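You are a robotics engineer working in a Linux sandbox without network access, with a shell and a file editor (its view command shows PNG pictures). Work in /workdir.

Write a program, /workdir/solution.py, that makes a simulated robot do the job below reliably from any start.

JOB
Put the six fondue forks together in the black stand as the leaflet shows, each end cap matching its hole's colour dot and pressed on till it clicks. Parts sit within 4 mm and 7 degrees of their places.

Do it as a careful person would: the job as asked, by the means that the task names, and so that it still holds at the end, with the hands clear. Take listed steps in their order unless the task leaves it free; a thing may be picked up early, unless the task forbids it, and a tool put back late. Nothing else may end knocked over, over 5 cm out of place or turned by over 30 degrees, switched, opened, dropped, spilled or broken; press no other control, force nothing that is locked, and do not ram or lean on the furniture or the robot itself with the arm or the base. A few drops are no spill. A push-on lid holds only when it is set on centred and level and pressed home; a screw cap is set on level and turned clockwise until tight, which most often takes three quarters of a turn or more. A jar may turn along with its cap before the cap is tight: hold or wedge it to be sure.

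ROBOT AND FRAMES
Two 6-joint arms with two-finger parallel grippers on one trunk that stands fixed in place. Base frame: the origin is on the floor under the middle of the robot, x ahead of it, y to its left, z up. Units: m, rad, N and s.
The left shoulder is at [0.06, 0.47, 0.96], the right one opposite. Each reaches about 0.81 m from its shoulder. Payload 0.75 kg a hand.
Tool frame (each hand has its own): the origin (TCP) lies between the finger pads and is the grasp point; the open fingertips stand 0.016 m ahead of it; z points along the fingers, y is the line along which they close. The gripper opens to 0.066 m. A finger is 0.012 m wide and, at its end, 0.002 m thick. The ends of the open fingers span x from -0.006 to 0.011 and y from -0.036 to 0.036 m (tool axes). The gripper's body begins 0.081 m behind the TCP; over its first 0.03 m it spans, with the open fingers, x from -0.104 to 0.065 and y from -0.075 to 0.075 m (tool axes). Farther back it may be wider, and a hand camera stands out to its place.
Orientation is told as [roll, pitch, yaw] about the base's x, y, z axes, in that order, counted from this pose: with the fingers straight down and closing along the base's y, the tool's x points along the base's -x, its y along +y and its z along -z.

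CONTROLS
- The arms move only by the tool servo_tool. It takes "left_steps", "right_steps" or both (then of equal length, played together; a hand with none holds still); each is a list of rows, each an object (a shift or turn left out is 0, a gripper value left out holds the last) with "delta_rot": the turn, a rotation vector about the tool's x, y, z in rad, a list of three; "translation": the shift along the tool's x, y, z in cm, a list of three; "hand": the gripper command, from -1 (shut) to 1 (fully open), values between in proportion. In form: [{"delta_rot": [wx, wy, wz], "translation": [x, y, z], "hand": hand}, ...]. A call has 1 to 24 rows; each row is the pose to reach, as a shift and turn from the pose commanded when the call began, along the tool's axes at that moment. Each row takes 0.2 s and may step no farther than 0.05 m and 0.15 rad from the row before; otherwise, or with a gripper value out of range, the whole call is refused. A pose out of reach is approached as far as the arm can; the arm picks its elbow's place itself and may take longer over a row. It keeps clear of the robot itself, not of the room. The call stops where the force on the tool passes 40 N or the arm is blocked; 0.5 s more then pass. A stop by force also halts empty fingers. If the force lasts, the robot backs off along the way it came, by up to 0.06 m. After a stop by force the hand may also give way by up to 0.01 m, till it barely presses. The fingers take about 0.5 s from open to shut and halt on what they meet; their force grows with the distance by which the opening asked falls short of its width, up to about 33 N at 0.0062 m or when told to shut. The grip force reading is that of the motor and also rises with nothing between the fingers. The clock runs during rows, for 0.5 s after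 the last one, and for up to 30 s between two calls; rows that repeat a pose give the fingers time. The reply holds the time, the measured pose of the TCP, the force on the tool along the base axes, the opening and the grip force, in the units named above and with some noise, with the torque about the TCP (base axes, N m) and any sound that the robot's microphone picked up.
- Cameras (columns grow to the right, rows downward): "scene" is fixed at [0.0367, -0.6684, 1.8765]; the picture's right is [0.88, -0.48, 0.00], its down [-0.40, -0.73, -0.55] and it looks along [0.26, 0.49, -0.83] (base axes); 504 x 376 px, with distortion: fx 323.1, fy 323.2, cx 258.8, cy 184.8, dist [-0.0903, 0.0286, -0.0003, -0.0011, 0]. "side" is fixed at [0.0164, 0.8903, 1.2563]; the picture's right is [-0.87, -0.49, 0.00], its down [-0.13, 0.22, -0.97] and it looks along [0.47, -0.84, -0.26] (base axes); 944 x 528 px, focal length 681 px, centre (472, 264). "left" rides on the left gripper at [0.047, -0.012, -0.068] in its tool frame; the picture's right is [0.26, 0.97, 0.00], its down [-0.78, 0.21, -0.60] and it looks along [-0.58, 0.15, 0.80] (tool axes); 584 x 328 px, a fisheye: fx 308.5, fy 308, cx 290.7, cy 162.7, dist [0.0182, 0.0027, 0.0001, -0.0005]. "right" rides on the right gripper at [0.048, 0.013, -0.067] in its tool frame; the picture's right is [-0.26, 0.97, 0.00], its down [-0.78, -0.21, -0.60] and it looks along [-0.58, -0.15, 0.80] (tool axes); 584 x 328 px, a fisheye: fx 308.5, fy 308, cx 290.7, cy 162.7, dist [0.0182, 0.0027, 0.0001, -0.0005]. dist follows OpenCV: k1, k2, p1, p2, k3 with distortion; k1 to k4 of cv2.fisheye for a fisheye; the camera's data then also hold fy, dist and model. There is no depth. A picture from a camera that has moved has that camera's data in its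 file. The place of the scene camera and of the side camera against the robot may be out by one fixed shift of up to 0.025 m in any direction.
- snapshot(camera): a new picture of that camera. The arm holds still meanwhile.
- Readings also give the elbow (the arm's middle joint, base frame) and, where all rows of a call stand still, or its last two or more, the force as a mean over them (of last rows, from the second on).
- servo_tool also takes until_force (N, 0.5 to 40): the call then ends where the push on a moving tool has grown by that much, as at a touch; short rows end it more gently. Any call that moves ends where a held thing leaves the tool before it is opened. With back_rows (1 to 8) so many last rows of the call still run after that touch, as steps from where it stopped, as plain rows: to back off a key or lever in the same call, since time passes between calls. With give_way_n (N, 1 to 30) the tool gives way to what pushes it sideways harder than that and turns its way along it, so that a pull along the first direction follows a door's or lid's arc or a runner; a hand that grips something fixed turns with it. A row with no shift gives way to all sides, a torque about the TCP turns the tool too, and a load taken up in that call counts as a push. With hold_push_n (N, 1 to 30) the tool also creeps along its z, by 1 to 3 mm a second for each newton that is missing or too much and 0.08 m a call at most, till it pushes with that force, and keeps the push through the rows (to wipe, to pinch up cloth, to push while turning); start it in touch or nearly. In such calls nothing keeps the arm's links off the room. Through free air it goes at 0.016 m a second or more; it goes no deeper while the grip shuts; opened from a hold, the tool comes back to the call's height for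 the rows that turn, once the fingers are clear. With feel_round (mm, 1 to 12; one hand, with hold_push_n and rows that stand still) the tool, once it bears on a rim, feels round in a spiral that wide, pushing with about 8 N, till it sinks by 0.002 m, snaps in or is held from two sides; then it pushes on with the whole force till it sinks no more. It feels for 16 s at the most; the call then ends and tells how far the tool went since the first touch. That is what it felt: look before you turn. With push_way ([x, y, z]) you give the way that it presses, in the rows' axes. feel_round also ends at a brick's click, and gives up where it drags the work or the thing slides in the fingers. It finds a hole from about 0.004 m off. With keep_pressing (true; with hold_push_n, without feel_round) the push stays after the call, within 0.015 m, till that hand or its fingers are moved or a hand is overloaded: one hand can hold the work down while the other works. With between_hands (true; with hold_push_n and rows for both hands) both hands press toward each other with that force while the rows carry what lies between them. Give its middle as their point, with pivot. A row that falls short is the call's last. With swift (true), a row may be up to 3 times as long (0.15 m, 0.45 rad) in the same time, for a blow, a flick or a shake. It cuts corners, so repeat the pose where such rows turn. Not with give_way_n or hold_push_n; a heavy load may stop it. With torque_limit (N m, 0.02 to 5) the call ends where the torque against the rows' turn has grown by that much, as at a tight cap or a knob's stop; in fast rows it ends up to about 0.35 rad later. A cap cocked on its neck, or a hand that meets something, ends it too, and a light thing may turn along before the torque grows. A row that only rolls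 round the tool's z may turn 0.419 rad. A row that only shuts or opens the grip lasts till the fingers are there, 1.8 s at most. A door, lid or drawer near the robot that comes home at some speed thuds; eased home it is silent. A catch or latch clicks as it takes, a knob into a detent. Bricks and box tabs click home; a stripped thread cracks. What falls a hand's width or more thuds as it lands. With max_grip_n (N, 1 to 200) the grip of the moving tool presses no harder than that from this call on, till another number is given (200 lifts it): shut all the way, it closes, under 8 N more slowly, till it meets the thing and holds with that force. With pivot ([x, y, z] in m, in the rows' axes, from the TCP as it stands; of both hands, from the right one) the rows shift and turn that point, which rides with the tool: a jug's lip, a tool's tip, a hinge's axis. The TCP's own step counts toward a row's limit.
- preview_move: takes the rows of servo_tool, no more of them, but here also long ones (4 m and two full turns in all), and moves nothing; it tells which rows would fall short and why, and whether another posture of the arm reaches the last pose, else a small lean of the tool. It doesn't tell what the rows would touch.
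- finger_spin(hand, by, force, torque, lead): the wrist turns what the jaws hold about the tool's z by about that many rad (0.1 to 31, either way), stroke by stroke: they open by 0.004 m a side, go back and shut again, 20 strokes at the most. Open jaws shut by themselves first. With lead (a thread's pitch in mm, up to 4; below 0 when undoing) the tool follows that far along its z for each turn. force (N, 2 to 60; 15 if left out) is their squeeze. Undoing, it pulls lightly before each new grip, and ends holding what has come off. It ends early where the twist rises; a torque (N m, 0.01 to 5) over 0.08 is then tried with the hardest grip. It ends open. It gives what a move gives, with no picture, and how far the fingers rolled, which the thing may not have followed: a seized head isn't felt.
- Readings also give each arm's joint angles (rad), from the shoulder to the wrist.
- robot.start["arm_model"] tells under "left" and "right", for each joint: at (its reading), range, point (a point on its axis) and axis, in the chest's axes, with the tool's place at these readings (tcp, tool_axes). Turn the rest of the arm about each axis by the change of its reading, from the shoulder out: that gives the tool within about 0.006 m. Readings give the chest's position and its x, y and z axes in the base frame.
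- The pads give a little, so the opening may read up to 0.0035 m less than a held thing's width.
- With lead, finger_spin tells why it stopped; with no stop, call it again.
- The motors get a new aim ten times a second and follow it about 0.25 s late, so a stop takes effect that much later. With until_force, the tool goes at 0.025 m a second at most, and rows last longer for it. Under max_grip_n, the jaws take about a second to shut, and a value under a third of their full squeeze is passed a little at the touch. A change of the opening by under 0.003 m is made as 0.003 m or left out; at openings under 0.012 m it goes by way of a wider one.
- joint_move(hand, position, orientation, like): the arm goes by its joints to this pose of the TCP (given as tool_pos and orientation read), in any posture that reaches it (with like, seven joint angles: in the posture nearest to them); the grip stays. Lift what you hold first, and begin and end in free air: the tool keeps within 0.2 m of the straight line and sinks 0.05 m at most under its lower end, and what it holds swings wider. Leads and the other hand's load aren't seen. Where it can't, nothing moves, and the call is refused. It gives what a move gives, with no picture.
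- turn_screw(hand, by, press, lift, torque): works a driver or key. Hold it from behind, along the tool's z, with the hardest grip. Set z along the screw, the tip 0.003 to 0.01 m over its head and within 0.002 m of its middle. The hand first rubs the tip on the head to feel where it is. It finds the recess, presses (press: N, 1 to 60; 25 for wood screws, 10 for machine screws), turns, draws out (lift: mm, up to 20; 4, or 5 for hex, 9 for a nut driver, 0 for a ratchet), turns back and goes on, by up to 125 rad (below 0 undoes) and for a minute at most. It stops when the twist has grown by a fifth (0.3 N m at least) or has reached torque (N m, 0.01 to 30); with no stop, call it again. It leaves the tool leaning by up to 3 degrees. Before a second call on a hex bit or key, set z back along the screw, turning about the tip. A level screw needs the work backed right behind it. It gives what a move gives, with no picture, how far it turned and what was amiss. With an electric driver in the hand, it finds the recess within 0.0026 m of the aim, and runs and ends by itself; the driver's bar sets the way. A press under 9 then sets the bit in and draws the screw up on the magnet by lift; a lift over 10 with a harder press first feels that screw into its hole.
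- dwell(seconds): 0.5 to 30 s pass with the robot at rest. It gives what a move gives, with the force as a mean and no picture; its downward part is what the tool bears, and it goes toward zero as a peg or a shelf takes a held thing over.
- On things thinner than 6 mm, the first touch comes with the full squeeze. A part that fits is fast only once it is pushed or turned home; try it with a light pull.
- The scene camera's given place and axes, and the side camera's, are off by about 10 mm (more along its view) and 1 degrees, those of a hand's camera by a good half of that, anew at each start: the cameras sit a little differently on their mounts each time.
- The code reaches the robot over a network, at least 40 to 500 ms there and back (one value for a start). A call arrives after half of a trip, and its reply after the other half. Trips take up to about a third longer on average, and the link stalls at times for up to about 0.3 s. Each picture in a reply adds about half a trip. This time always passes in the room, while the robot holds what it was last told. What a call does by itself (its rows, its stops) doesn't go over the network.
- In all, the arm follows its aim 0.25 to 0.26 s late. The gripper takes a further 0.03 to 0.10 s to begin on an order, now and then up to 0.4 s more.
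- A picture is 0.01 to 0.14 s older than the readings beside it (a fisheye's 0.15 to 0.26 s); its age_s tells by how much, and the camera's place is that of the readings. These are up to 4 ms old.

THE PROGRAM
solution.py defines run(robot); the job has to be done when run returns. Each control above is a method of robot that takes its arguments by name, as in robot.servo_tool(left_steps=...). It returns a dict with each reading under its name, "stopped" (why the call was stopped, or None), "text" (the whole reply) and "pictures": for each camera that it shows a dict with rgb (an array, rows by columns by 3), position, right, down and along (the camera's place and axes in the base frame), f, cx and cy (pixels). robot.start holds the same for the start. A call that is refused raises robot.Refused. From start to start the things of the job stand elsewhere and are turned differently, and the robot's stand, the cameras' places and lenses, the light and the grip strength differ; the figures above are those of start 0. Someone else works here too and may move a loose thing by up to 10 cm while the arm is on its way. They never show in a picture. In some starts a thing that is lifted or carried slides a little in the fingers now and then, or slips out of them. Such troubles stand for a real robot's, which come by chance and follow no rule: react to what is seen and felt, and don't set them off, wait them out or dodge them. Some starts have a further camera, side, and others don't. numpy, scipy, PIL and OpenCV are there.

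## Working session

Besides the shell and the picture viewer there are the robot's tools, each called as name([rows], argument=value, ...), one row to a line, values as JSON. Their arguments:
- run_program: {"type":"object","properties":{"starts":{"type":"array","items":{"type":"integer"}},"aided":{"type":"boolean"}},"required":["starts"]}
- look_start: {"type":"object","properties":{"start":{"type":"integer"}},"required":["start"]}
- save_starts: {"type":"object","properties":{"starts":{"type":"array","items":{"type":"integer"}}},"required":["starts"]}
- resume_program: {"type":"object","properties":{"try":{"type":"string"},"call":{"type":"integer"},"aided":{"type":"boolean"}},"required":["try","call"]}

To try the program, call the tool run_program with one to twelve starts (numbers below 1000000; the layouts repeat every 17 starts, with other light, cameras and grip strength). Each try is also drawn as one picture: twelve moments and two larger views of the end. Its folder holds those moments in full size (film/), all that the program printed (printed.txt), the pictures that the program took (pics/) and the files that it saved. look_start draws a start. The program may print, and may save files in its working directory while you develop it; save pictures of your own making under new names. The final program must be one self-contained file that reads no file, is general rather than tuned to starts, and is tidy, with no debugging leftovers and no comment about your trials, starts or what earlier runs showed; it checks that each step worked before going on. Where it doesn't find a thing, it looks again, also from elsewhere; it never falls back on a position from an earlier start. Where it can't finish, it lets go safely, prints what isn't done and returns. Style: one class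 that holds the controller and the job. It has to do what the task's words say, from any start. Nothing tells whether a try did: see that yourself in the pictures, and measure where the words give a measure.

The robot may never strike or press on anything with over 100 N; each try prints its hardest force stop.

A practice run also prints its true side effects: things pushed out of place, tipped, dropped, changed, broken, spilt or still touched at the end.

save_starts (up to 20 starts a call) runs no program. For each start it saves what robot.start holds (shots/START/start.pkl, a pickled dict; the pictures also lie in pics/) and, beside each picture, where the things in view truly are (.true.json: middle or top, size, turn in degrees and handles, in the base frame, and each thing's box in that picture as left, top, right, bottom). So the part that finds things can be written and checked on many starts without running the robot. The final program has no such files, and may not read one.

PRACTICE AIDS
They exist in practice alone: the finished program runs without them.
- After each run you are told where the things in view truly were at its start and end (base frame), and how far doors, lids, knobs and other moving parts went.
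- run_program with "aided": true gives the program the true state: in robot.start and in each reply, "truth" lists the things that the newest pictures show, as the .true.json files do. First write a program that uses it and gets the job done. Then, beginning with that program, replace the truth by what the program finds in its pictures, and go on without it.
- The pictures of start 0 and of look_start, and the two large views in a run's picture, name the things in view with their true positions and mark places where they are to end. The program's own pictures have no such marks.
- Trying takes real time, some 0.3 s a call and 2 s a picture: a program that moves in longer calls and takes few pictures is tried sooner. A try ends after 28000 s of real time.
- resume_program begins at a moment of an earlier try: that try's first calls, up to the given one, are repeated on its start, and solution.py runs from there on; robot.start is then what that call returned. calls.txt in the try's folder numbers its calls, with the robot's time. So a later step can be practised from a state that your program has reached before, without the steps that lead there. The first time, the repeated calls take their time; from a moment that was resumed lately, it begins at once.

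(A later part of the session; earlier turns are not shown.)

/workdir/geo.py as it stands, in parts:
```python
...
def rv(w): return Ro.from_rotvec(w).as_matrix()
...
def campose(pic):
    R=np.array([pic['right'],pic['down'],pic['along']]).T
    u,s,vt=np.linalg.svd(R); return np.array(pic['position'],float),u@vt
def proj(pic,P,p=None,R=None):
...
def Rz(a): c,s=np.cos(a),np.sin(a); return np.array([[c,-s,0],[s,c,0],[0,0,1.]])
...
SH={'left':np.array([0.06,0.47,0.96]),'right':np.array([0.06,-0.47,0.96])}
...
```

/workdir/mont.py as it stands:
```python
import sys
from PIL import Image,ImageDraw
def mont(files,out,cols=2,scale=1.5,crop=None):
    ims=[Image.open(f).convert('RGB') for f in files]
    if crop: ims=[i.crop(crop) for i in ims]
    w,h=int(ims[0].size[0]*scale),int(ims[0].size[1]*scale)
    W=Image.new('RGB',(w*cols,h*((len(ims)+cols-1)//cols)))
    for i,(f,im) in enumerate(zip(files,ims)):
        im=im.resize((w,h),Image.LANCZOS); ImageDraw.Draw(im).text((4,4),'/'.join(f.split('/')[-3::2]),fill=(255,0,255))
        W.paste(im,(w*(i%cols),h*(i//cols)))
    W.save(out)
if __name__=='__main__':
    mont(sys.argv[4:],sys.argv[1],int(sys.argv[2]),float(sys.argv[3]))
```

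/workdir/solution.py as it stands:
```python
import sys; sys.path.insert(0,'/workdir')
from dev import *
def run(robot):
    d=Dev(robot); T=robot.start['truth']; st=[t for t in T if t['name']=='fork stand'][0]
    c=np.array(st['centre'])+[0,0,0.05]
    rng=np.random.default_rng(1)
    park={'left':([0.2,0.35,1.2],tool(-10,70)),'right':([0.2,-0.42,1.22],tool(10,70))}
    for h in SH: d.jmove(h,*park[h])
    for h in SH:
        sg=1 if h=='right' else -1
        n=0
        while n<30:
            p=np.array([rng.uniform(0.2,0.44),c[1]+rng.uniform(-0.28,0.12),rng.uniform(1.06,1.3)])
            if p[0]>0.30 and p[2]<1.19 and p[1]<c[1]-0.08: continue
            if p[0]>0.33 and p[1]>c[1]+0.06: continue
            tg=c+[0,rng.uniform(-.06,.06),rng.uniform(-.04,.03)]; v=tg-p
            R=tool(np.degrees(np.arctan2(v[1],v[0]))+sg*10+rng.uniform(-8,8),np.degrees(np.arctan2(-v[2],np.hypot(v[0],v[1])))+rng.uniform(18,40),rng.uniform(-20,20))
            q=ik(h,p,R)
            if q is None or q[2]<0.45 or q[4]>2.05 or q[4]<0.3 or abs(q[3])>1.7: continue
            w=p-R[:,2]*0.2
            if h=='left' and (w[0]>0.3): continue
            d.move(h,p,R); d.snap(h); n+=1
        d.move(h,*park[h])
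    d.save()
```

run_program(starts=[0,17,9], aided=true)

```text
start 0: the program ran to its end; ended at 132 s after 124 calls; force stops 0; side effects: none; picture: runs/003_start0/film.png
truly, at the start (base frame, m): fork stand middle [0.505, -0.01, 0.97], turned -90.0 degrees; fork stem middle [0.406, -0.243, 1.023], turned -66.0 degrees; fork handle middle [0.386, 0.118, 0.953], turned -87.0 degrees; fork stem middle [0.445, -0.226, 1.023], turned -66.0 degrees; fork handle middle [0.388, 0.076, 0.953], turned -87.0 degrees; fork stem middle [0.423, -0.279, 1.023], turned -66.0 degrees; fork handle middle [0.39, 0.034, 0.953], turned -87.0 degrees; fork stem middle [0.461, -0.262, 1.023], turned -66.0 degrees; fork handle middle [0.392, -0.008, 0.953], turned -87.0 degrees; fork stem middle [0.439, -0.316, 1.023], turned -66.0 degrees; fork handle middle [0.394, -0.05, 0.953], turned -87.0 degrees; fork stem middle [0.477, -0.299, 1.023], turned -66.0 degrees; fork handle middle [0.396, -0.092, 0.953], turned -87.0 degrees; end cap middle [0.346, -0.011, 0.92], turned -87.0 degrees; end cap middle [0.351, -0.095, 0.92], turned -87.0 degrees; end cap middle [0.319, 0.186, 0.908], turned -13.0 degrees
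truly, at the end (base frame, m): fork stand middle [0.505, -0.01, 0.97], turned -90.0 degrees; fork stem middle [0.406, -0.243, 1.023], turned -66.0 degrees; fork handle middle [0.386, 0.118, 0.953], turned -87.0 degrees; fork stem middle [0.445, -0.226, 1.023], turned -66.0 degrees; fork handle middle [0.388, 0.076, 0.953], turned -87.0 degrees; fork stem middle [0.423, -0.279, 1.023], turned -66.0 degrees; fork handle middle [0.39, 0.034, 0.953], turned -87.0 degrees; fork stem middle [0.461, -0.262, 1.023], turned -66.0 degrees; fork handle middle [0.392, -0.008, 0.953], turned -87.0 degrees; fork stem middle [0.439, -0.316, 1.023], turned -66.0 degrees; fork handle middle [0.394, -0.05, 0.953], turned -87.0 degrees; fork stem middle [0.477, -0.299, 1.023], turned -66.0 degrees; fork handle middle [0.396, -0.092, 0.953], turned -87.0 degrees; end cap middle [0.346, -0.011, 0.92], turned -87.0 degrees; end cap middle [0.351, -0.095, 0.92], turned -87.0 degrees; end cap middle [0.319, 0.186, 0.908], turned -13.0 degrees

start 17: the program ran to its end; ended at 134 s after 124 calls; force stops 0; side effects: none; picture: runs/003_start17/film.png
truly, at the start (base frame, m): fork stand middle [0.505, -0.01, 0.97], turned -90.0 degrees; fork stem middle [0.406, -0.243, 1.023], turned -66.0 degrees; fork handle middle [0.386, 0.118, 0.953], turned -87.0 degrees; fork stem middle [0.445, -0.226, 1.023], turned -66.0 degrees; fork handle middle [0.388, 0.076, 0.953], turned -87.0 degrees; fork stem middle [0.423, -0.279, 1.023], turned -66.0 degrees; fork handle middle [0.39, 0.034, 0.953], turned -87.0 degrees; fork stem middle [0.461, -0.262, 1.023], turned -66.0 degrees; fork handle middle [0.392, -0.008, 0.953], turned -87.0 degrees; fork stem middle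 [0.439, -0.316, 1.023], turned -66.0 degrees; fork handle middle [0.394, -0.05, 0.953], turned -87.0 degrees; fork stem middle [0.477, -0.299, 1.023], turned -66.0 degrees; fork handle middle [0.396, -0.092, 0.953], turned -87.0 degrees; end cap middle [0.346, -0.011, 0.92], turned -87.0 degrees; end cap middle [0.351, -0.095, 0.92], turned -87.0 degrees; end cap middle [0.319, 0.186, 0.908], turned -13.0 degrees
truly, at the end (base frame, m): fork stand middle [0.505, -0.01, 0.97], turned -90.0 degrees; fork stem middle [0.406, -0.243, 1.023], turned -66.0 degrees; fork handle middle [0.386, 0.118, 0.953], turned -87.0 degrees; fork stem middle [0.445, -0.226, 1.023], turned -66.0 degrees; fork handle middle [0.388, 0.076, 0.953], turned -87.0 degrees; fork stem middle [0.423, -0.279, 1.023], turned -66.0 degrees; fork handle middle [0.39, 0.034, 0.953], turned -87.0 degrees; fork stem middle [0.461, -0.262, 1.023], turned -66.0 degrees; fork handle middle [0.392, -0.008, 0.953], turned -87.0 degrees; fork stem middle [0.439, -0.316, 1.023], turned -66.0 degrees; fork handle middle [0.394, -0.05, 0.953], turned -87.0 degrees; fork stem middle [0.477, -0.299, 1.023], turned -66.0 degrees; fork handle middle [0.396, -0.092, 0.953], turned -87.0 degrees; end cap middle [0.346, -0.011, 0.92], turned -87.0 degrees; end cap middle [0.351, -0.095, 0.92], turned -87.0 degrees; end cap middle [0.319, 0.186, 0.908], turned -13.0 degrees

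start 9: the program ran to its end; ended at 121 s after 124 calls; force stops 0; side effects: none; picture: runs/003_start9/film.png
truly, at the start (base frame, m): fork stand middle [0.482, 0.001, 0.97], turned -87.0 degrees; fork stem middle [0.431, -0.254, 1.023], turned -81.0 degrees; fork handle middle [0.397, 0.115, 0.953], turned -90.0 degrees; fork stem middle [0.472, -0.248, 1.023], turned -81.0 degrees; fork handle middle [0.397, 0.073, 0.953], turned -90.0 degrees; fork stem middle [0.437, -0.293, 1.023], turned -81.0 degrees; fork handle middle [0.397, 0.031, 0.953], turned -90.0 degrees; fork stem middle [0.479, -0.287, 1.023], turned -81.0 degrees; fork handle middle [0.397, -0.011, 0.953], turned -90.0 degrees; fork stem middle [0.443, -0.333, 1.023], turned -81.0 degrees; fork handle middle [0.397, -0.053, 0.953], turned -90.0 degrees; fork stem middle [0.485, -0.327, 1.023], turned -81.0 degrees; fork handle middle [0.397, -0.095, 0.953], turned -90.0 degrees; end cap middle [0.351, -0.011, 0.92], turned -90.0 degrees; end cap middle [0.407, -0.153, 0.908], turned 37.0 degrees; end cap middle [0.307, 0.145, 0.908], turned -68.0 degrees
truly, at the end (base frame, m): fork stand middle [0.482, 0.001, 0.97], turned -87.0 degrees; fork stem middle [0.431, -0.254, 1.023], turned -81.0 degrees; fork handle middle [0.397, 0.115, 0.953], turned -90.0 degrees; fork stem middle [0.472, -0.248, 1.023], turned -81.0 degrees; fork handle middle [0.397, 0.073, 0.953], turned -90.0 degrees; fork stem middle [0.437, -0.293, 1.023], turned -81.0 degrees; fork handle middle [0.397, 0.031, 0.953], turned -90.0 degrees; fork stem middle [0.479, -0.287, 1.023], turned -81.0 degrees; fork handle middle [0.397, -0.011, 0.953], turned -90.0 degrees; fork stem middle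 [0.443, -0.333, 1.023], turned -81.0 degrees; fork handle middle [0.397, -0.053, 0.953], turned -90.0 degrees; fork stem middle [0.485, -0.327, 1.023], turned -81.0 degrees; fork handle middle [0.397, -0.095, 0.953], turned -90.0 degrees; end cap middle [0.351, -0.011, 0.92], turned -90.0 degrees; end cap middle [0.407, -0.153, 0.908], turned 37.0 degrees; end cap middle [0.307, 0.145, 0.908], turned -68.0 degrees
```

```bash
cd /workdir; ls -la --time-style=full-iso runs/003_*/log.pkl runs/003_*/solution.py; python3 mont.py v/a.png 4 0.8 $(ls runs/003_start17/pics/*_left.png | sed -n 2,13p) $(ls runs/003_start17/pics/*_right.png | sed -n 2,13p)
```

```text
-rw-r--r-- 1 agent agent 38152611 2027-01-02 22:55:59.058781845 +0000 runs/003_start0/log.pkl
-rw-r--r-- 1 agent agent     1182 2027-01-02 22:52:45.901536515 +0000 runs/003_start0/solution.py
-rw-r--r-- 1 agent agent 38152128 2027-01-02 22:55:55.562782002 +0000 runs/003_start17/log.pkl
-rw-r--r-- 1 agent agent     1182 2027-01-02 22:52:44.991198010 +0000 runs/003_start17/solution.py
-rw-r--r-- 1 agent agent 38152406 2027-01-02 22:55:54.538782048 +0000 runs/003_start9/log.pkl
-rw-r--r-- 1 agent agent     1182 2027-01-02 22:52:45.652437006 +0000 runs/003_start9/solution.py
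```

View /workdir/v/a.png

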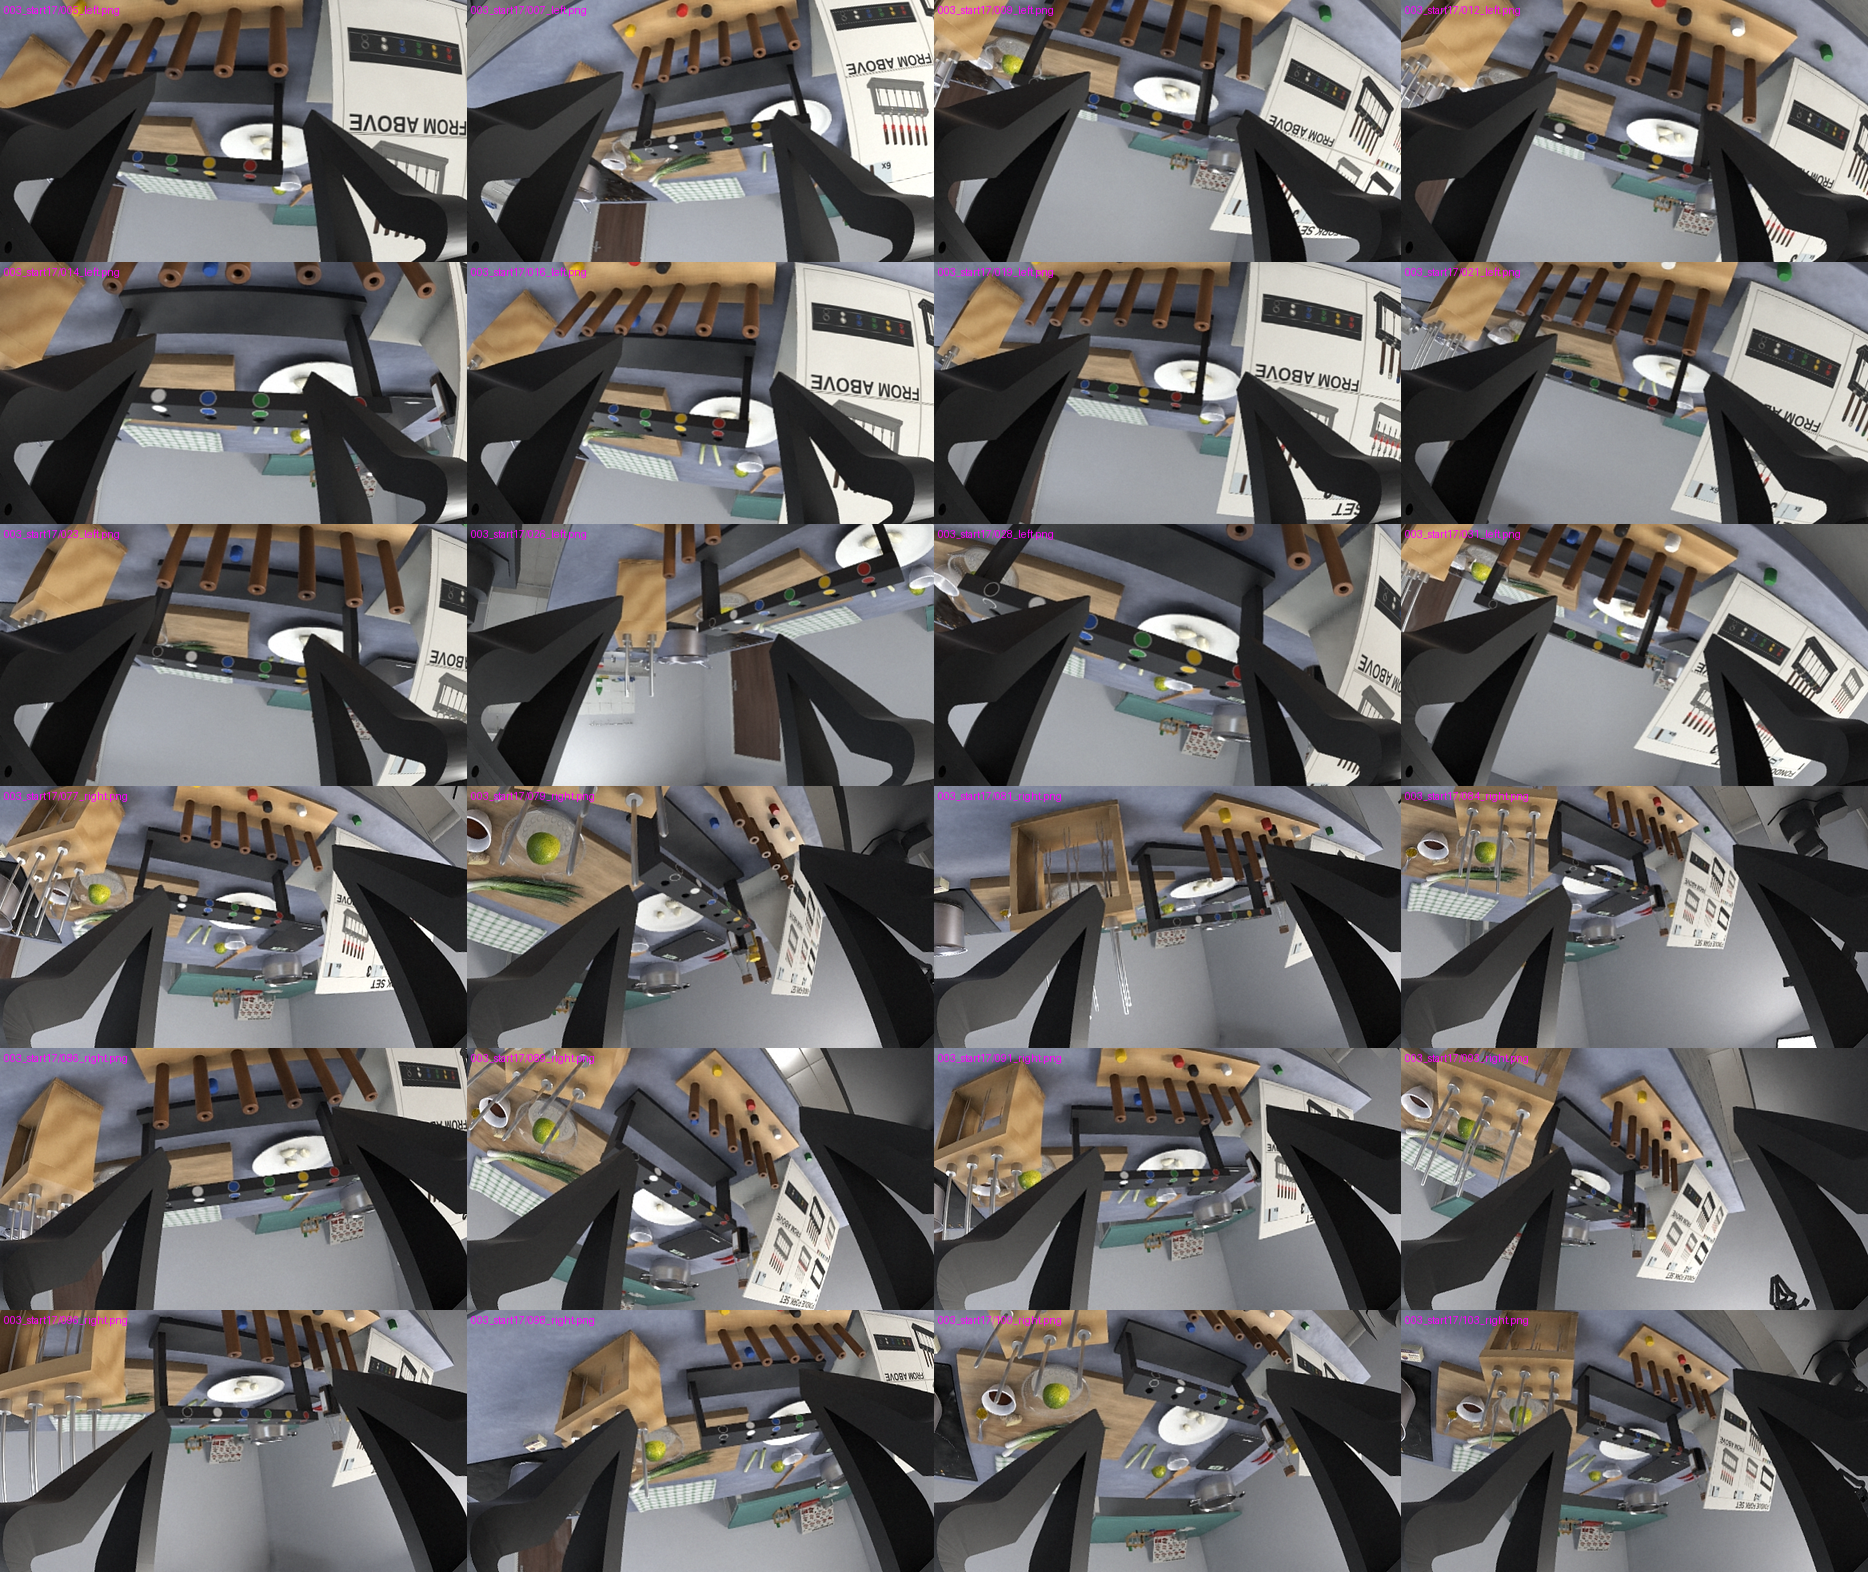

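```bash
cd /workdir; cat > fit0.py <<'E'
from geo import *
from scipy.ndimage import map_coordinates as mc
import glob
def load(run):
    D=pickle.load(open(run+'/log.pkl','rb')); V=[]
    for e in D['log']:
        if e['kind']=='snap':
            pic=e['r']['pictures'][e['h']]; p,R=campose(pic)
            V.append(dict(h=e['h'],pic=pic,p=p,R=R,read=e['read'],cmd=e['cmd']))
    return D,V
def fingermask(V,h):
    I=np.array([v['pic']['rgb'].astype(np.float32).max(2) for v in V if v['h']==h])
    m=(np.percentile(I,75,axis=0)<np.percentile(I,75)*0.55)
    return cv2.dilate(m.astype(np.uint8),np.ones((7,7),np.uint8))>0
def box(c,s,yaw): return ('box',np.array(c,float),np.array(s,float)/2,Rz(yaw))
def cyl(a,b,r): return ('cyl',np.array(a,float),np.array(b,float),r)
def ring(c,n,r): return ('ring',np.array(c,float),np.array(n,float),r)
def circ(c,n,r,k=16):
    a=np.cross(n,[0.3,0.5,0.81]); a/=np.linalg.norm(a); b=np.cross(n,a); t=np.arange(k)*2*np.pi/k
    return c+r*(np.outer(np.cos(t),a)+np.outer(np.sin(t),b)),np.outer(-np.sin(t),a)+np.outer(np.cos(t),b)
def contours(M,cam):
    P=[];T=[]
    for m in M:
        if m[0]=='box':
            _,c,s,R=m
            for ax in range(3):
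                o=[i for i in range(3) if i!=ax]; t=np.linspace(-.92,.92,12)
                for a in(-1,1):
                    for b in(-1,1):
                        L=np.zeros((12,3)); L[:,ax]=t; L[:,o[0]]=a; L[:,o[1]]=b
                        P.append((L*s)@R.T+c); T.append(np.tile(R[:,ax],(12,1)))
        elif m[0]=='cyl':
            _,a,b,r=m; u=(b-a)/np.linalg.norm(b-a); v=cam-a; v-=u*(v@u); d=np.linalg.norm(v); v/=d; w=np.cross(u,v)
            k=8 if np.linalg.norm(b-a)>0.03 else 3
            for sg in(-1,1):
                P.append(a+np.outer(np.linspace(.1,.9,k),b-a)+r*(v*r/d+sg*w*np.sqrt(1-(r/d)**2))); T.append(np.tile(u,(k,1)))
        else:
            p,t=circ(*m[1:]); P.append(p); T.append(t)
    return np.vstack(P),np.vstack(T)
def hidden(M,cam,P):
    D=cam-P; L=np.linalg.norm(D,axis=1); D=D/L[:,None]; O=P+D*0.0012; H=np.zeros(len(P),bool)
    for m in M:
        if m[0]=='box':
            _,c,s,R=m; o=(O-c)@R; d=D@R+1e-12; s=s-0.0001
            t1=(-s-o)/d; t2=(s-o)/d; lo=np.minimum(t1,t2).max(1); hi=np.maximum(t1,t2).min(1)
            H|=(hi>np.maximum(lo,0))&(lo<L)
        elif m[0]=='cyl':
            _,a,b,r=m; l=np.linalg.norm(b-a); u=(b-a)/l; o=O-a; oz=o@u; dz=D@u+1e-12; op=o-np.outer(oz,u); dp=D-np.outer(dz,u)
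            A=(dp*dp).sum(1); B=(op*dp).sum(1); C=(op*op).sum(1)-(r*0.95)**2; q=B*B-A*C; sq=np.sqrt(np.maximum(q,0))
            lo=np.maximum((-B-sq)/A,np.minimum(-oz/dz,(l-oz)/dz)); hi=np.minimum((-B+sq)/A,np.maximum(-oz/dz,(l-oz)/dz))
            H|=(q>0)&(hi>np.maximum(lo,0))&(lo<L)
    return H
def prep(v):
    if 'gx' not in v:
        I=np.sqrt(v['pic']['rgb'].astype(np.float32)+4)*16; I=cv2.GaussianBlur(I,(0,0),0.6)
        v['gx']=cv2.Sobel(I,cv2.CV_32F,1,0)/8; v['gy']=cv2.Sobel(I,cv2.CV_32F,0,1)/8
def samp(I,U):
    sh=U.shape[:-1]; U=U.reshape(-1,sh[-1],2).astype(np.float32)
    return cv2.remap(I,U[...,0],U[...,1],cv2.INTER_LINEAR).reshape(sh+I.shape[2:])
def vis(v,M,mask,p=None,R=None):
    p=v['p'] if p is None else p; R=v['R'] if R is None else R
    P,T=contours(M,p); u=proj(v['pic'],P,p,R); t=proj(v['pic'],P+T*1e-4,p,R)-u
    n=np.stack([-t[:,1],t[:,0]],1); n/=np.linalg.norm(n,axis=1)[:,None]+1e-12
    ok=(u[:,0]>3)&(u[:,0]<580)&(u[:,1]>3)&(u[:,1]<324)&~hidden(M,p,P)
    if mask is not None: ok[ok]&=~mask[u[ok,1].round().astype(int),u[ok,0].round().astype(int)]
    return P,u,n,ok
def search(v,u,n,w):
    prep(v); s=np.arange(-w,w+.01,.25); U=u[:,None]+n[:,None]*s[None,:,None]
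    g=np.linalg.norm(samp(v['gx'],U)*n[:,0,None,None]+samp(v['gy'],U)*n[:,1,None,None],axis=2)
    pk=np.zeros_like(g); pk[:,1:-1]=g[:,1:-1]*((g[:,1:-1]>=g[:,2:])&(g[:,1:-1]>g[:,:-2]))
    i=(np.minimum(pk,25)*np.exp(-.5*(s/(w*.6))**2)).argmax(1); gi=pk[np.arange(len(u)),i]
    W=np.exp(-.5*((s[None]-s[i][:,None])/.8)**2)*g**3
    return (W*s).sum(1)/(W.sum(1)+1e-9),gi
def coarse(v,M,mask,rng=40):
    prep(v); best=(-1,)
    for roll in np.radians([-4,-2,0,2,4]):
      for dz in(-.012,0,.012):
        R=v['R']@Rz(roll); p=v['p']+R[:,2]*dz
        P,u,n,ok=vis(v,M,None,p,R); u=u[ok].round().astype(int); n=n[ok]
        if 'G' not in v:
            v['G']=[np.pad(cv2.GaussianBlur(np.minimum(np.linalg.norm(v['gx']*np.cos(a)+v['gy']*np.sin(a),axis=2),20)-np.minimum(np.linalg.norm(-v['gx']*np.sin(a)+v['gy']*np.cos(a),axis=2),20)*.7,(0,0),1.3)*~mask,rng) for a in np.arange(8)*np.pi/8]
        k=(np.arctan2(n[:,1],n[:,0])/(np.pi/8)).round().astype(int)%8; S=np.zeros((2*rng+1,2*rng+1))
        for (x,y),kk in zip(u,k): S+=v['G'][kk][y:y+2*rng+1,x:x+2*rng+1]
        j,i=np.unravel_index(S.argmax(),S.shape)
        if S.max()>best[0]: best=(S.max(),p,R@rv([(j-rng)/308,-(i-rng)/308,0]))
    v['p'],v['R']=best[1:]; v.pop('G')
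def refine(v,M,mask,ws=(6,4,3,2,2)):
    for w in ws:
        P,u,n,ok=vis(v,M,mask); P,u,n=P[ok],u[ok],n[ok]
        if len(P)<20: return 0,9
        s,g=search(v,u,n,w); k=g>4; tg=(u+n*s[:,None])[k]; P=P[k]; n=n[k]
        f=lambda x:np.r_[((proj(v['pic'],P,v['p']+x[:3],rv(x[3:])@v['R'])-tg)*n).sum(1),x[:3]/0.01]
        r=least_squares(f,np.zeros(6),loss='cauchy',f_scale=w/5,x_scale=[.001]*3+[.003]*3); v['p']=v['p']+r.x[:3]; v['R']=rv(r.x[3:])@v['R']
    return (np.abs(r.fun)<.7).sum(),(np.abs(r.fun)<.7).sum()/ok.sum()
def draw(v,M,mask=None,sc=3):
    im=cv2.resize(v['pic']['rgb'],None,fx=sc,fy=sc,interpolation=cv2.INTER_CUBIC); P,u,n,ok=vis(v,M,mask)
    for a in u[ok]: cv2.circle(im,tuple(((a+.5)*sc-.5).round().astype(int).tolist()),1,(255,0,255),-1)
    return im
def save(f,im): cv2.imwrite(f,im[...,::-1])
G=dict(bw=.28,bd=.07,bh=.008,tw=.26,td=.044,th=.016,px=.12,pw=.012,pd=.03,pitch=.04,dt=.013,dr=.006,fr=.0065,fz=.008,hr=.005,
       H=.082,R=.0075,cs=.0037, boardw=.26,boardd=.085,boardo=.02,boardx=0., rw=.126,rd=.072,rh=.14,rt=.016,rb=.008,rs=.01,ch=.01,cr=.0075,tr=.002,tz=1.133)
def model(T,G,parts='shbr'):
    M=[]; g=lambda n:[t for t in T if t['name']==n]
    if 's' in parts:
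        t=g('fork stand')[0]; y=np.radians(t['yaw']); A=Rz(y); c=np.array([*t['centre'][:2],0.9]); W=lambda *a:c+A@a
        M+=[box(W(0,0,G['bh']/2),[G['bw'],G['bd'],G['bh']],y),box(W(0,0,.14-G['th']/2),[G['tw'],G['td'],G['th']],y)]
        M+=[box(W(s*G['px'],0,(G['bh']+.14-G['th'])/2),[G['pw'],G['pd'],.14-G['th']-G['bh']],y) for s in(-1,1)]
        for i in range(6):
            x=(i-2.5)*G['pitch']; M+=[ring(W(x,-G['dt'],.1402),[0,0,1.],G['dr']),ring(W(x,-G['td']/2-.0002,.14-G['fz']),A[:,1],G['fr']),ring(W(x,0,.14),[0,0,1.],G['hr'])]
    Hs=np.array([t['centre'] for t in g('fork handle')]); m=Hs.mean(0); d=np.polyfit(np.arange(6)-2.5,Hs,1)[0]; d/=np.linalg.norm(d); Hs=m+np.outer(np.arange(6)-2.5,d)*.042
    if 'h' in parts:
        for p in Hs:
            a=[*p[:2],.912]; b=[*p[:2],.912+G['H']]; M+=[cyl(a,b,G['R']),ring(b,[0,0,1.],G['R']),ring(a,[0,0,1.],G['R'])]
    if 'b' in parts:
        y=np.arctan2(d[1],d[0]); M+=[box(np.r_[m[:2],.906]+Rz(y)@[G['boardx'],-G['boardo'],0],[G['boardw'],G['boardd'],.012],y)]
    if 'r' in parts:
        S=np.array([t['centre'] for t in g('fork stem')]); c=np.r_[S.mean(0)[:2],.9]; d=(S[4]+S[5]-S[0]-S[1]); y=np.arctan2(d[1],d[0]); A=Rz(y); W=lambda *a:c+A@a
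        M+=[box(W(0,0,G['rb']/2),[G['rw'],G['rd'],G['rb']],y),box(W(0,0,G['rh']-G['rt']/2),[G['rw'],G['rd'],G['rt']],y)]
        M+=[box(W(s*(G['rw']-G['rs'])/2,0,G['rh']/2),[G['rs'],G['rd'],G['rh']],y) for s in(-1,1)]
        for a in(-.04,0,.04):
            for b in(-.021,.021):
                z=G['rh']+G['ch']; M+=[cyl(W(a,b,G['rh']),W(a,b,z),G['cr']),ring(W(a,b,z),[0,0,1.],G['cr']),cyl(W(a,b,z),W(a,b,G['tz']-.9),G['tr'])]
    return M
E
cat > t1.py <<'E'
from fit0 import *
D,V=load('runs/003_start0'); T=D['start']['truth']; mk={h:fingermask(V,h) for h in SH}
ims=[]
for i in (2,35):
    v=V[i]; M=model(T,G,'h'); coarse(v,model(T,G),mk[v['h']]); print(refine(v,M,mk[v['h']])); ims.append(draw(v,model(T,G),mk[v['h']]))
save('v/a.png',np.vstack(ims))
E
time python3 t1.py
```

```text
(np.int64(132), np.float64(0.8627450980392157))
(np.int64(213), np.float64(0.8693877551020408))
real	0m3.918s
user	0m3.552s
sys	0m0.330s
```

View /workdir/v/a.png

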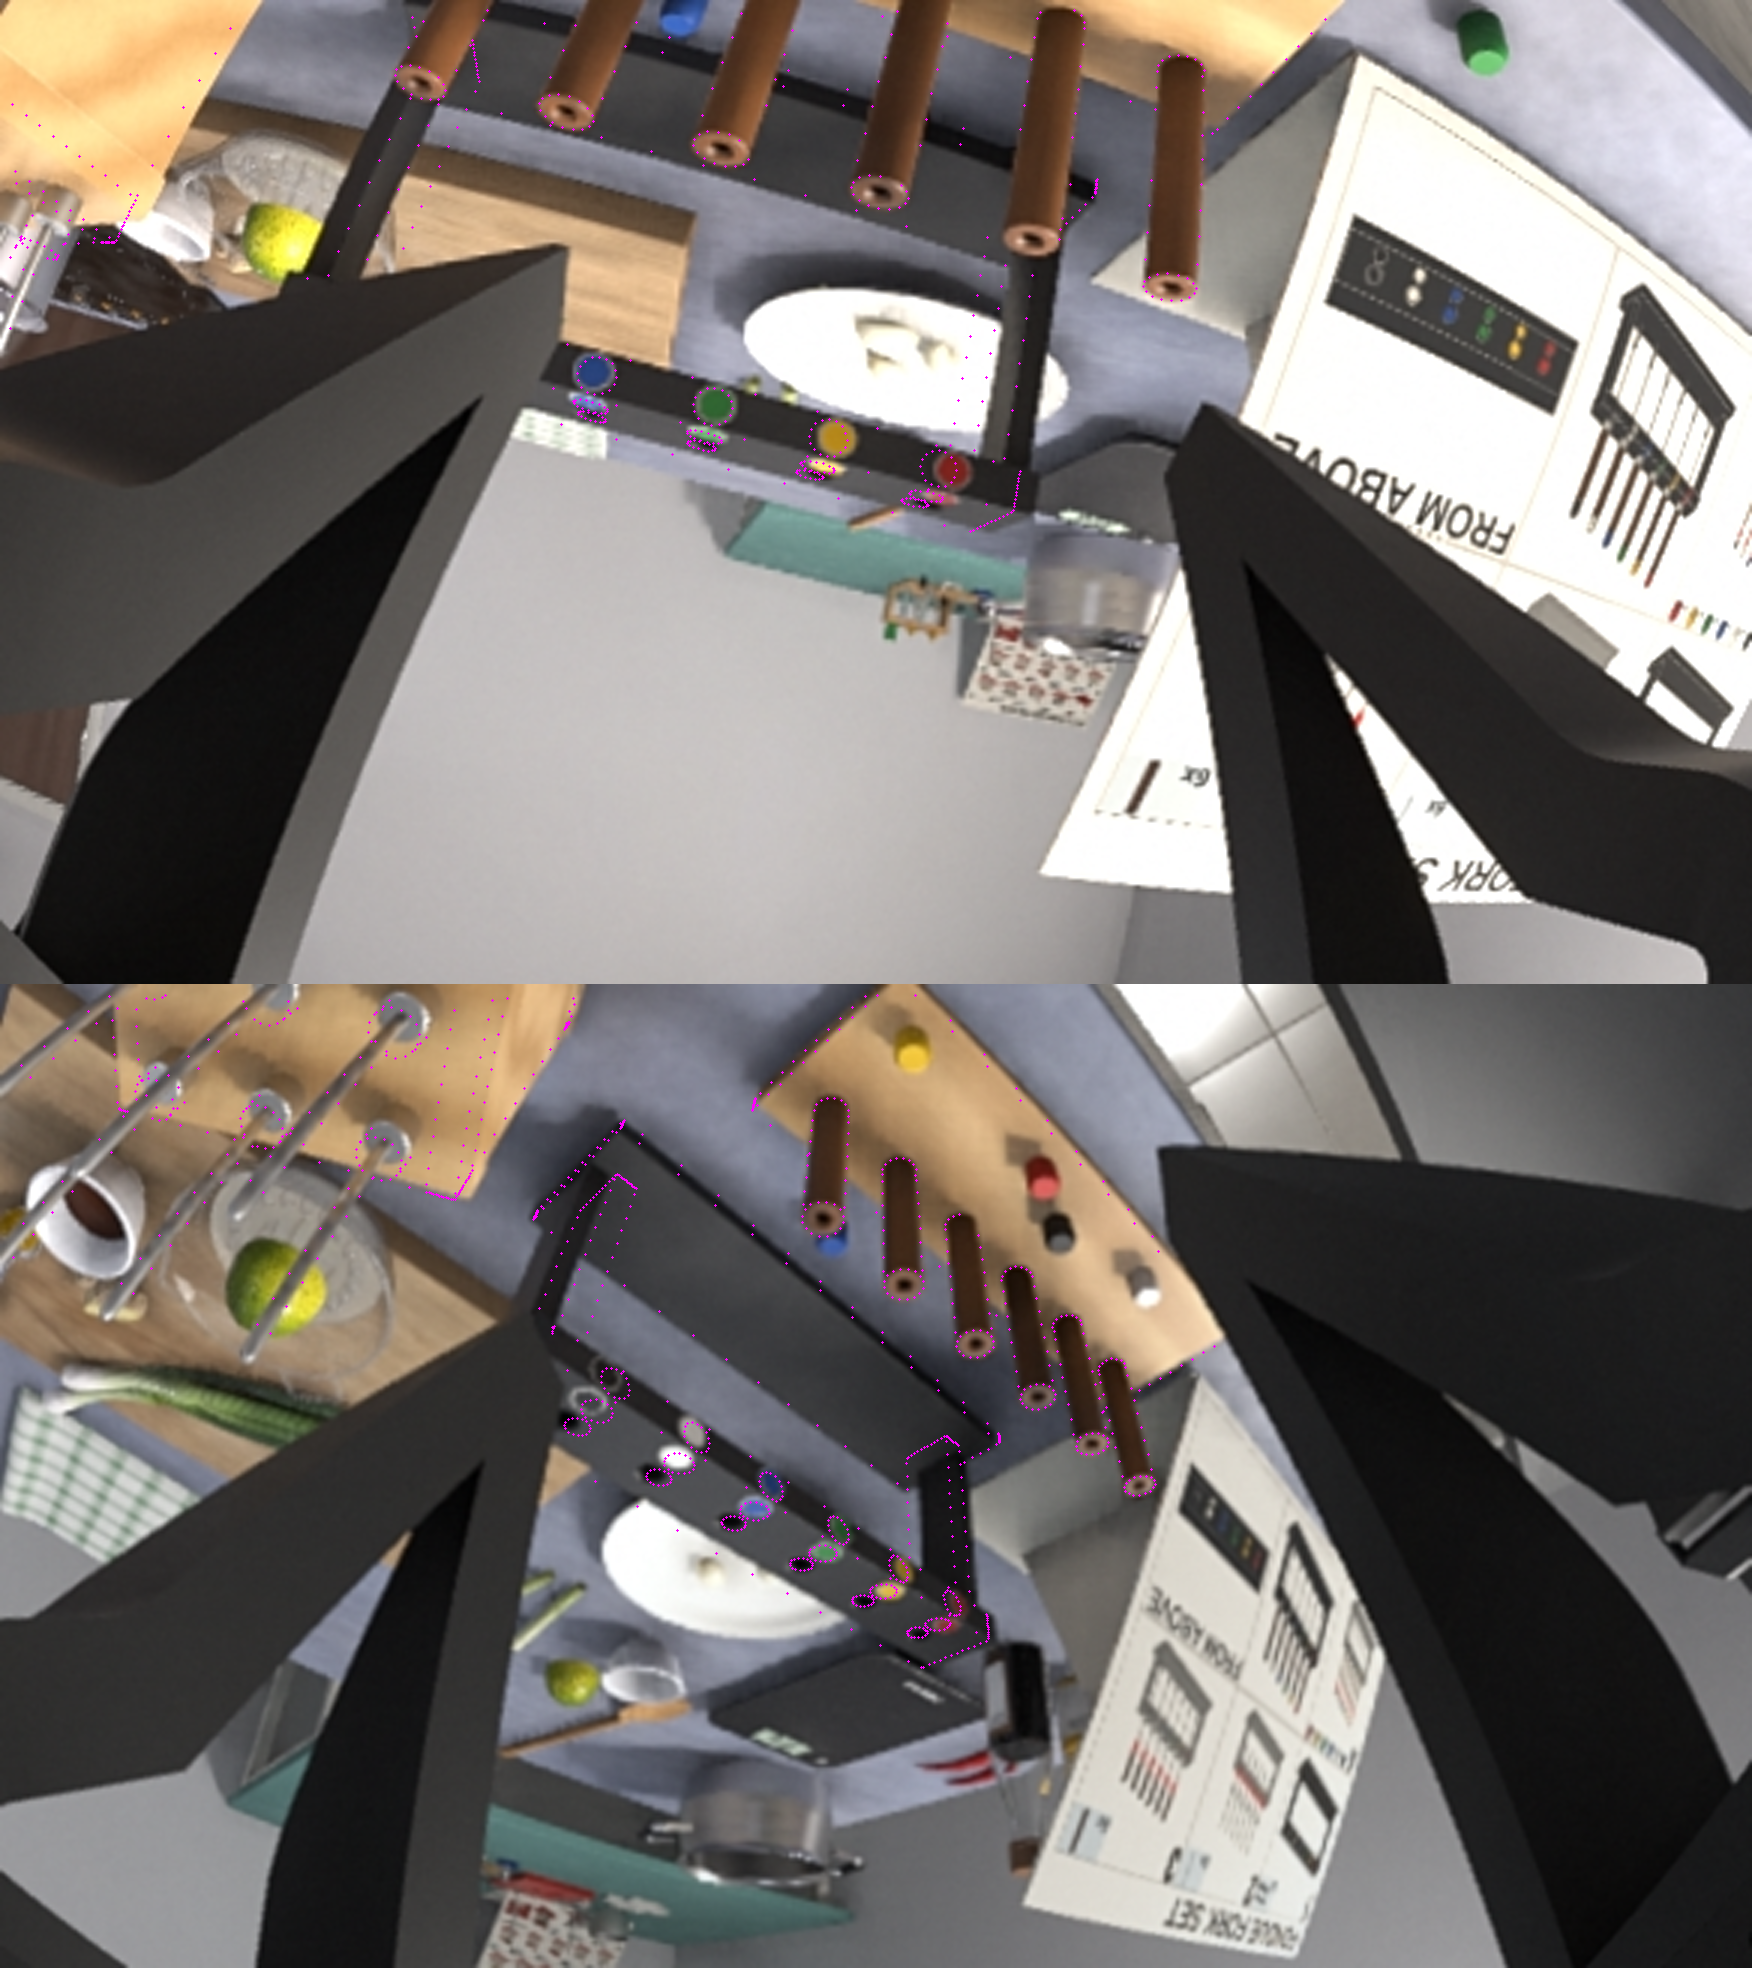

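```bash
cd /workdir; python3 - <<'E'
import re
s=open('fit0.py').read()
s=s.replace("y=np.radians(t['yaw']); A=Rz(y); c=np.array([*t['centre'][:2],0.9])","y=np.radians(t['yaw'])+G.get('sa',0)*5; A=Rz(y); c=np.array([*t['centre'][:2],0.9])+[G.get('sx',0),G.get('sy',0),0]")
s=s.replace("c=np.r_[S.mean(0)[:2],.9]; d=(S[4]+S[5]-S[0]-S[1]); y=np.arctan2(d[1],d[0])","c=np.r_[S.mean(0)[:2],.9]+[G.get('rx',0),G.get('ry',0),0]; d=(S[4]+S[5]-S[0]-S[1]); y=np.arctan2(d[1],d[0])+G.get('ra',0)*5")
s=s.replace("tw=.26,","tw=.272,").replace("px=.12,","px=.13,").replace("pitch=.04,","pitch=.042,").replace("rw=.126,rd=.072","rw=.14,rd=.075").replace("boardo=.02,","boardo=.023,").replace("boardd=.085","boardd=.09")
s+='''
def joint(V,T,G,mk,keys,w,parts='shbr'):
    from scipy.sparse import lil_matrix
    nk=len(keys); M=model(T,G,parts); Ms=[model(T,{**G,k:G.get(k,0)+1e-5},parts) for k in keys]
    H=np.eye(nk)/0.01**2; b=np.zeros(nk); st=[]
    for v in V:
        P,u,n,ok=vis(v,M,mk[v['h']]); s,g=search(v,u[ok],n[ok],w); n=n[ok]; u=u[ok]
        Jg=np.array([((proj(v['pic'],contours(m,v['p'])[0][ok],v['p'],v['R'])-u)*n).sum(1)/1e-5 for m in Ms]).T
        Jc=np.array([((proj(v['pic'],P[ok],v['p']+x[:3],rv(x[3:])@v['R'])-u)*n).sum(1)/1e-5 for x in np.eye(6)*1e-5]).T
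        W=(g>4)/(1+(s/(w/4))**2); A=Jc.T@(Jc*W[:,None])+np.eye(6); B=Jc.T@(Jg*W[:,None]); c=Jc.T@(W*s); Ai=np.linalg.inv(A)
        H+=Jg.T@(Jg*W[:,None])-B.T@Ai@B; b+=Jg.T@(W*s)-B.T@Ai@c; st.append((Ai,B,c))
    x=np.linalg.solve(H,b)
    for k,d in zip(keys,x): G[k]=G.get(k,0)+d
    for v,(Ai,B,c) in zip(V,st):
        d=Ai@(c-B@x); v['p']=v['p']+d[:3]; v['R']=rv(d[3:])@v['R']
'''
open('fit0.py','w').write(s)
E
cat > t1.py <<'E'
from fit0 import *
D,V=load('runs/003_start0'); T=D['start']['truth']; mk={h:fingermask(V,h) for h in SH}
M=model(T,G)
for v in V:
    coarse(v,M,mk[v['h']]); v['q']=refine(v,M,mk[v['h']])
print([round(v['q'][1],2).item() for v in V])
keys=[k for k in G if k not in('H','cs','tz')]+['sx','sy','sa','rx','ry','ra']
for w in (6,5,4,4,3,3,3,2,2,2,2,1.5,1.5): joint(V,T,G,mk,keys,w)
print({k:round(G[k]*1000,2).item() for k in keys})
M=model(T,G)
print([round(refine(v,M,mk[v['h']],(2,))[1],2).item() for v in V])
pickle.dump(G,open('G.pkl','wb'))
save('v/a.png',np.vstack([draw(V[i],M,mk[V[i]['h']]) for i in(4,35)]))
E
time python3 t1.py
```

```text
[0.57, 0.55, 0.52, 0.51, 0.37, 0.6, 0.54, 0.54, 0.52, 0.49, 0.52, 0.52, 0.46, 0.54, 0.54, 0.47, 0.52, 0.53, 0.52, 0.55, 0.57, 0.49, 0.46, 0.48, 0.5, 0.42, 0.42, 0.51, 0.49, 0.55, 0.44, 0.56, 0.4, 0.46, 0.41, 0.46, 0.46, 0.46, 0.41, 0.45, 0.49, 0.4, 0.51, 0.52, 0.45, 0.42, 0.41, 0.55, 0.46, 0.45, 0.45, 0.53, 0.46, 0.44, 0.51, 0.53, 0.42, 0.39, 0.43, 0.56]
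{'bw': 279.37, 'bd': 68.27, 'bh': 13.58, 'tw': 275.84, 'td': 46.56, 'th': 15.17, 'px': 131.92, 'pw': 10.39, 'pd': 27.7, 'pitch': 42.11, 'dt': 14.97, 'dr': 7.3, 'fr': 7.12, 'fz': 7.91, 'hr': 4.78, 'R': 7.18, 'boardw': 259.99, 'boardd': 84.31, 'boardo': 22.33, 'boardx': -0.22, 'rw': 132.49, 'rd': 81.05, 'rh': 136.49, 'rt': 9.12, 'rb': 0.36, 'rs': 5.15, 'ch': 10.97, 'cr': 6.63, 'tr': 1.37, 'sx': -0.29, 'sy': -0.43, 'sa': -0.49, 'rx': -0.59, 'ry': -0.89, 'ra': 1.88}
[0.81, 0.82, 0.73, 0.7, 0.78, 0.85, 0.74, 0.66, 0.75, 0.66, 0.78, 0.71, 0.76, 0.7, 0.72, 0.77, 0.74, 0.77, 0.69, 0.84, 0.85, 0.72, 0.6, 0.74, 0.76, 0.46, 0.81, 0.71, 0.66, 0.71, 0.6, 0.72, 0.45, 0.64, 0.68, 0.7, 0.68, 0.58, 0.51, 0.66, 0.72, 0.64, 0.83, 0.74, 0.62, 0.68, 0.71, 0.74, 0.74, 0.6, 0.59, 0.55, 0.6, 0.65, 0.7, 0.71, 0.59, 0.6, 0.61, 0.7]
real	4m41.126s
user	5m50.475s
sys	0m0.695s
```

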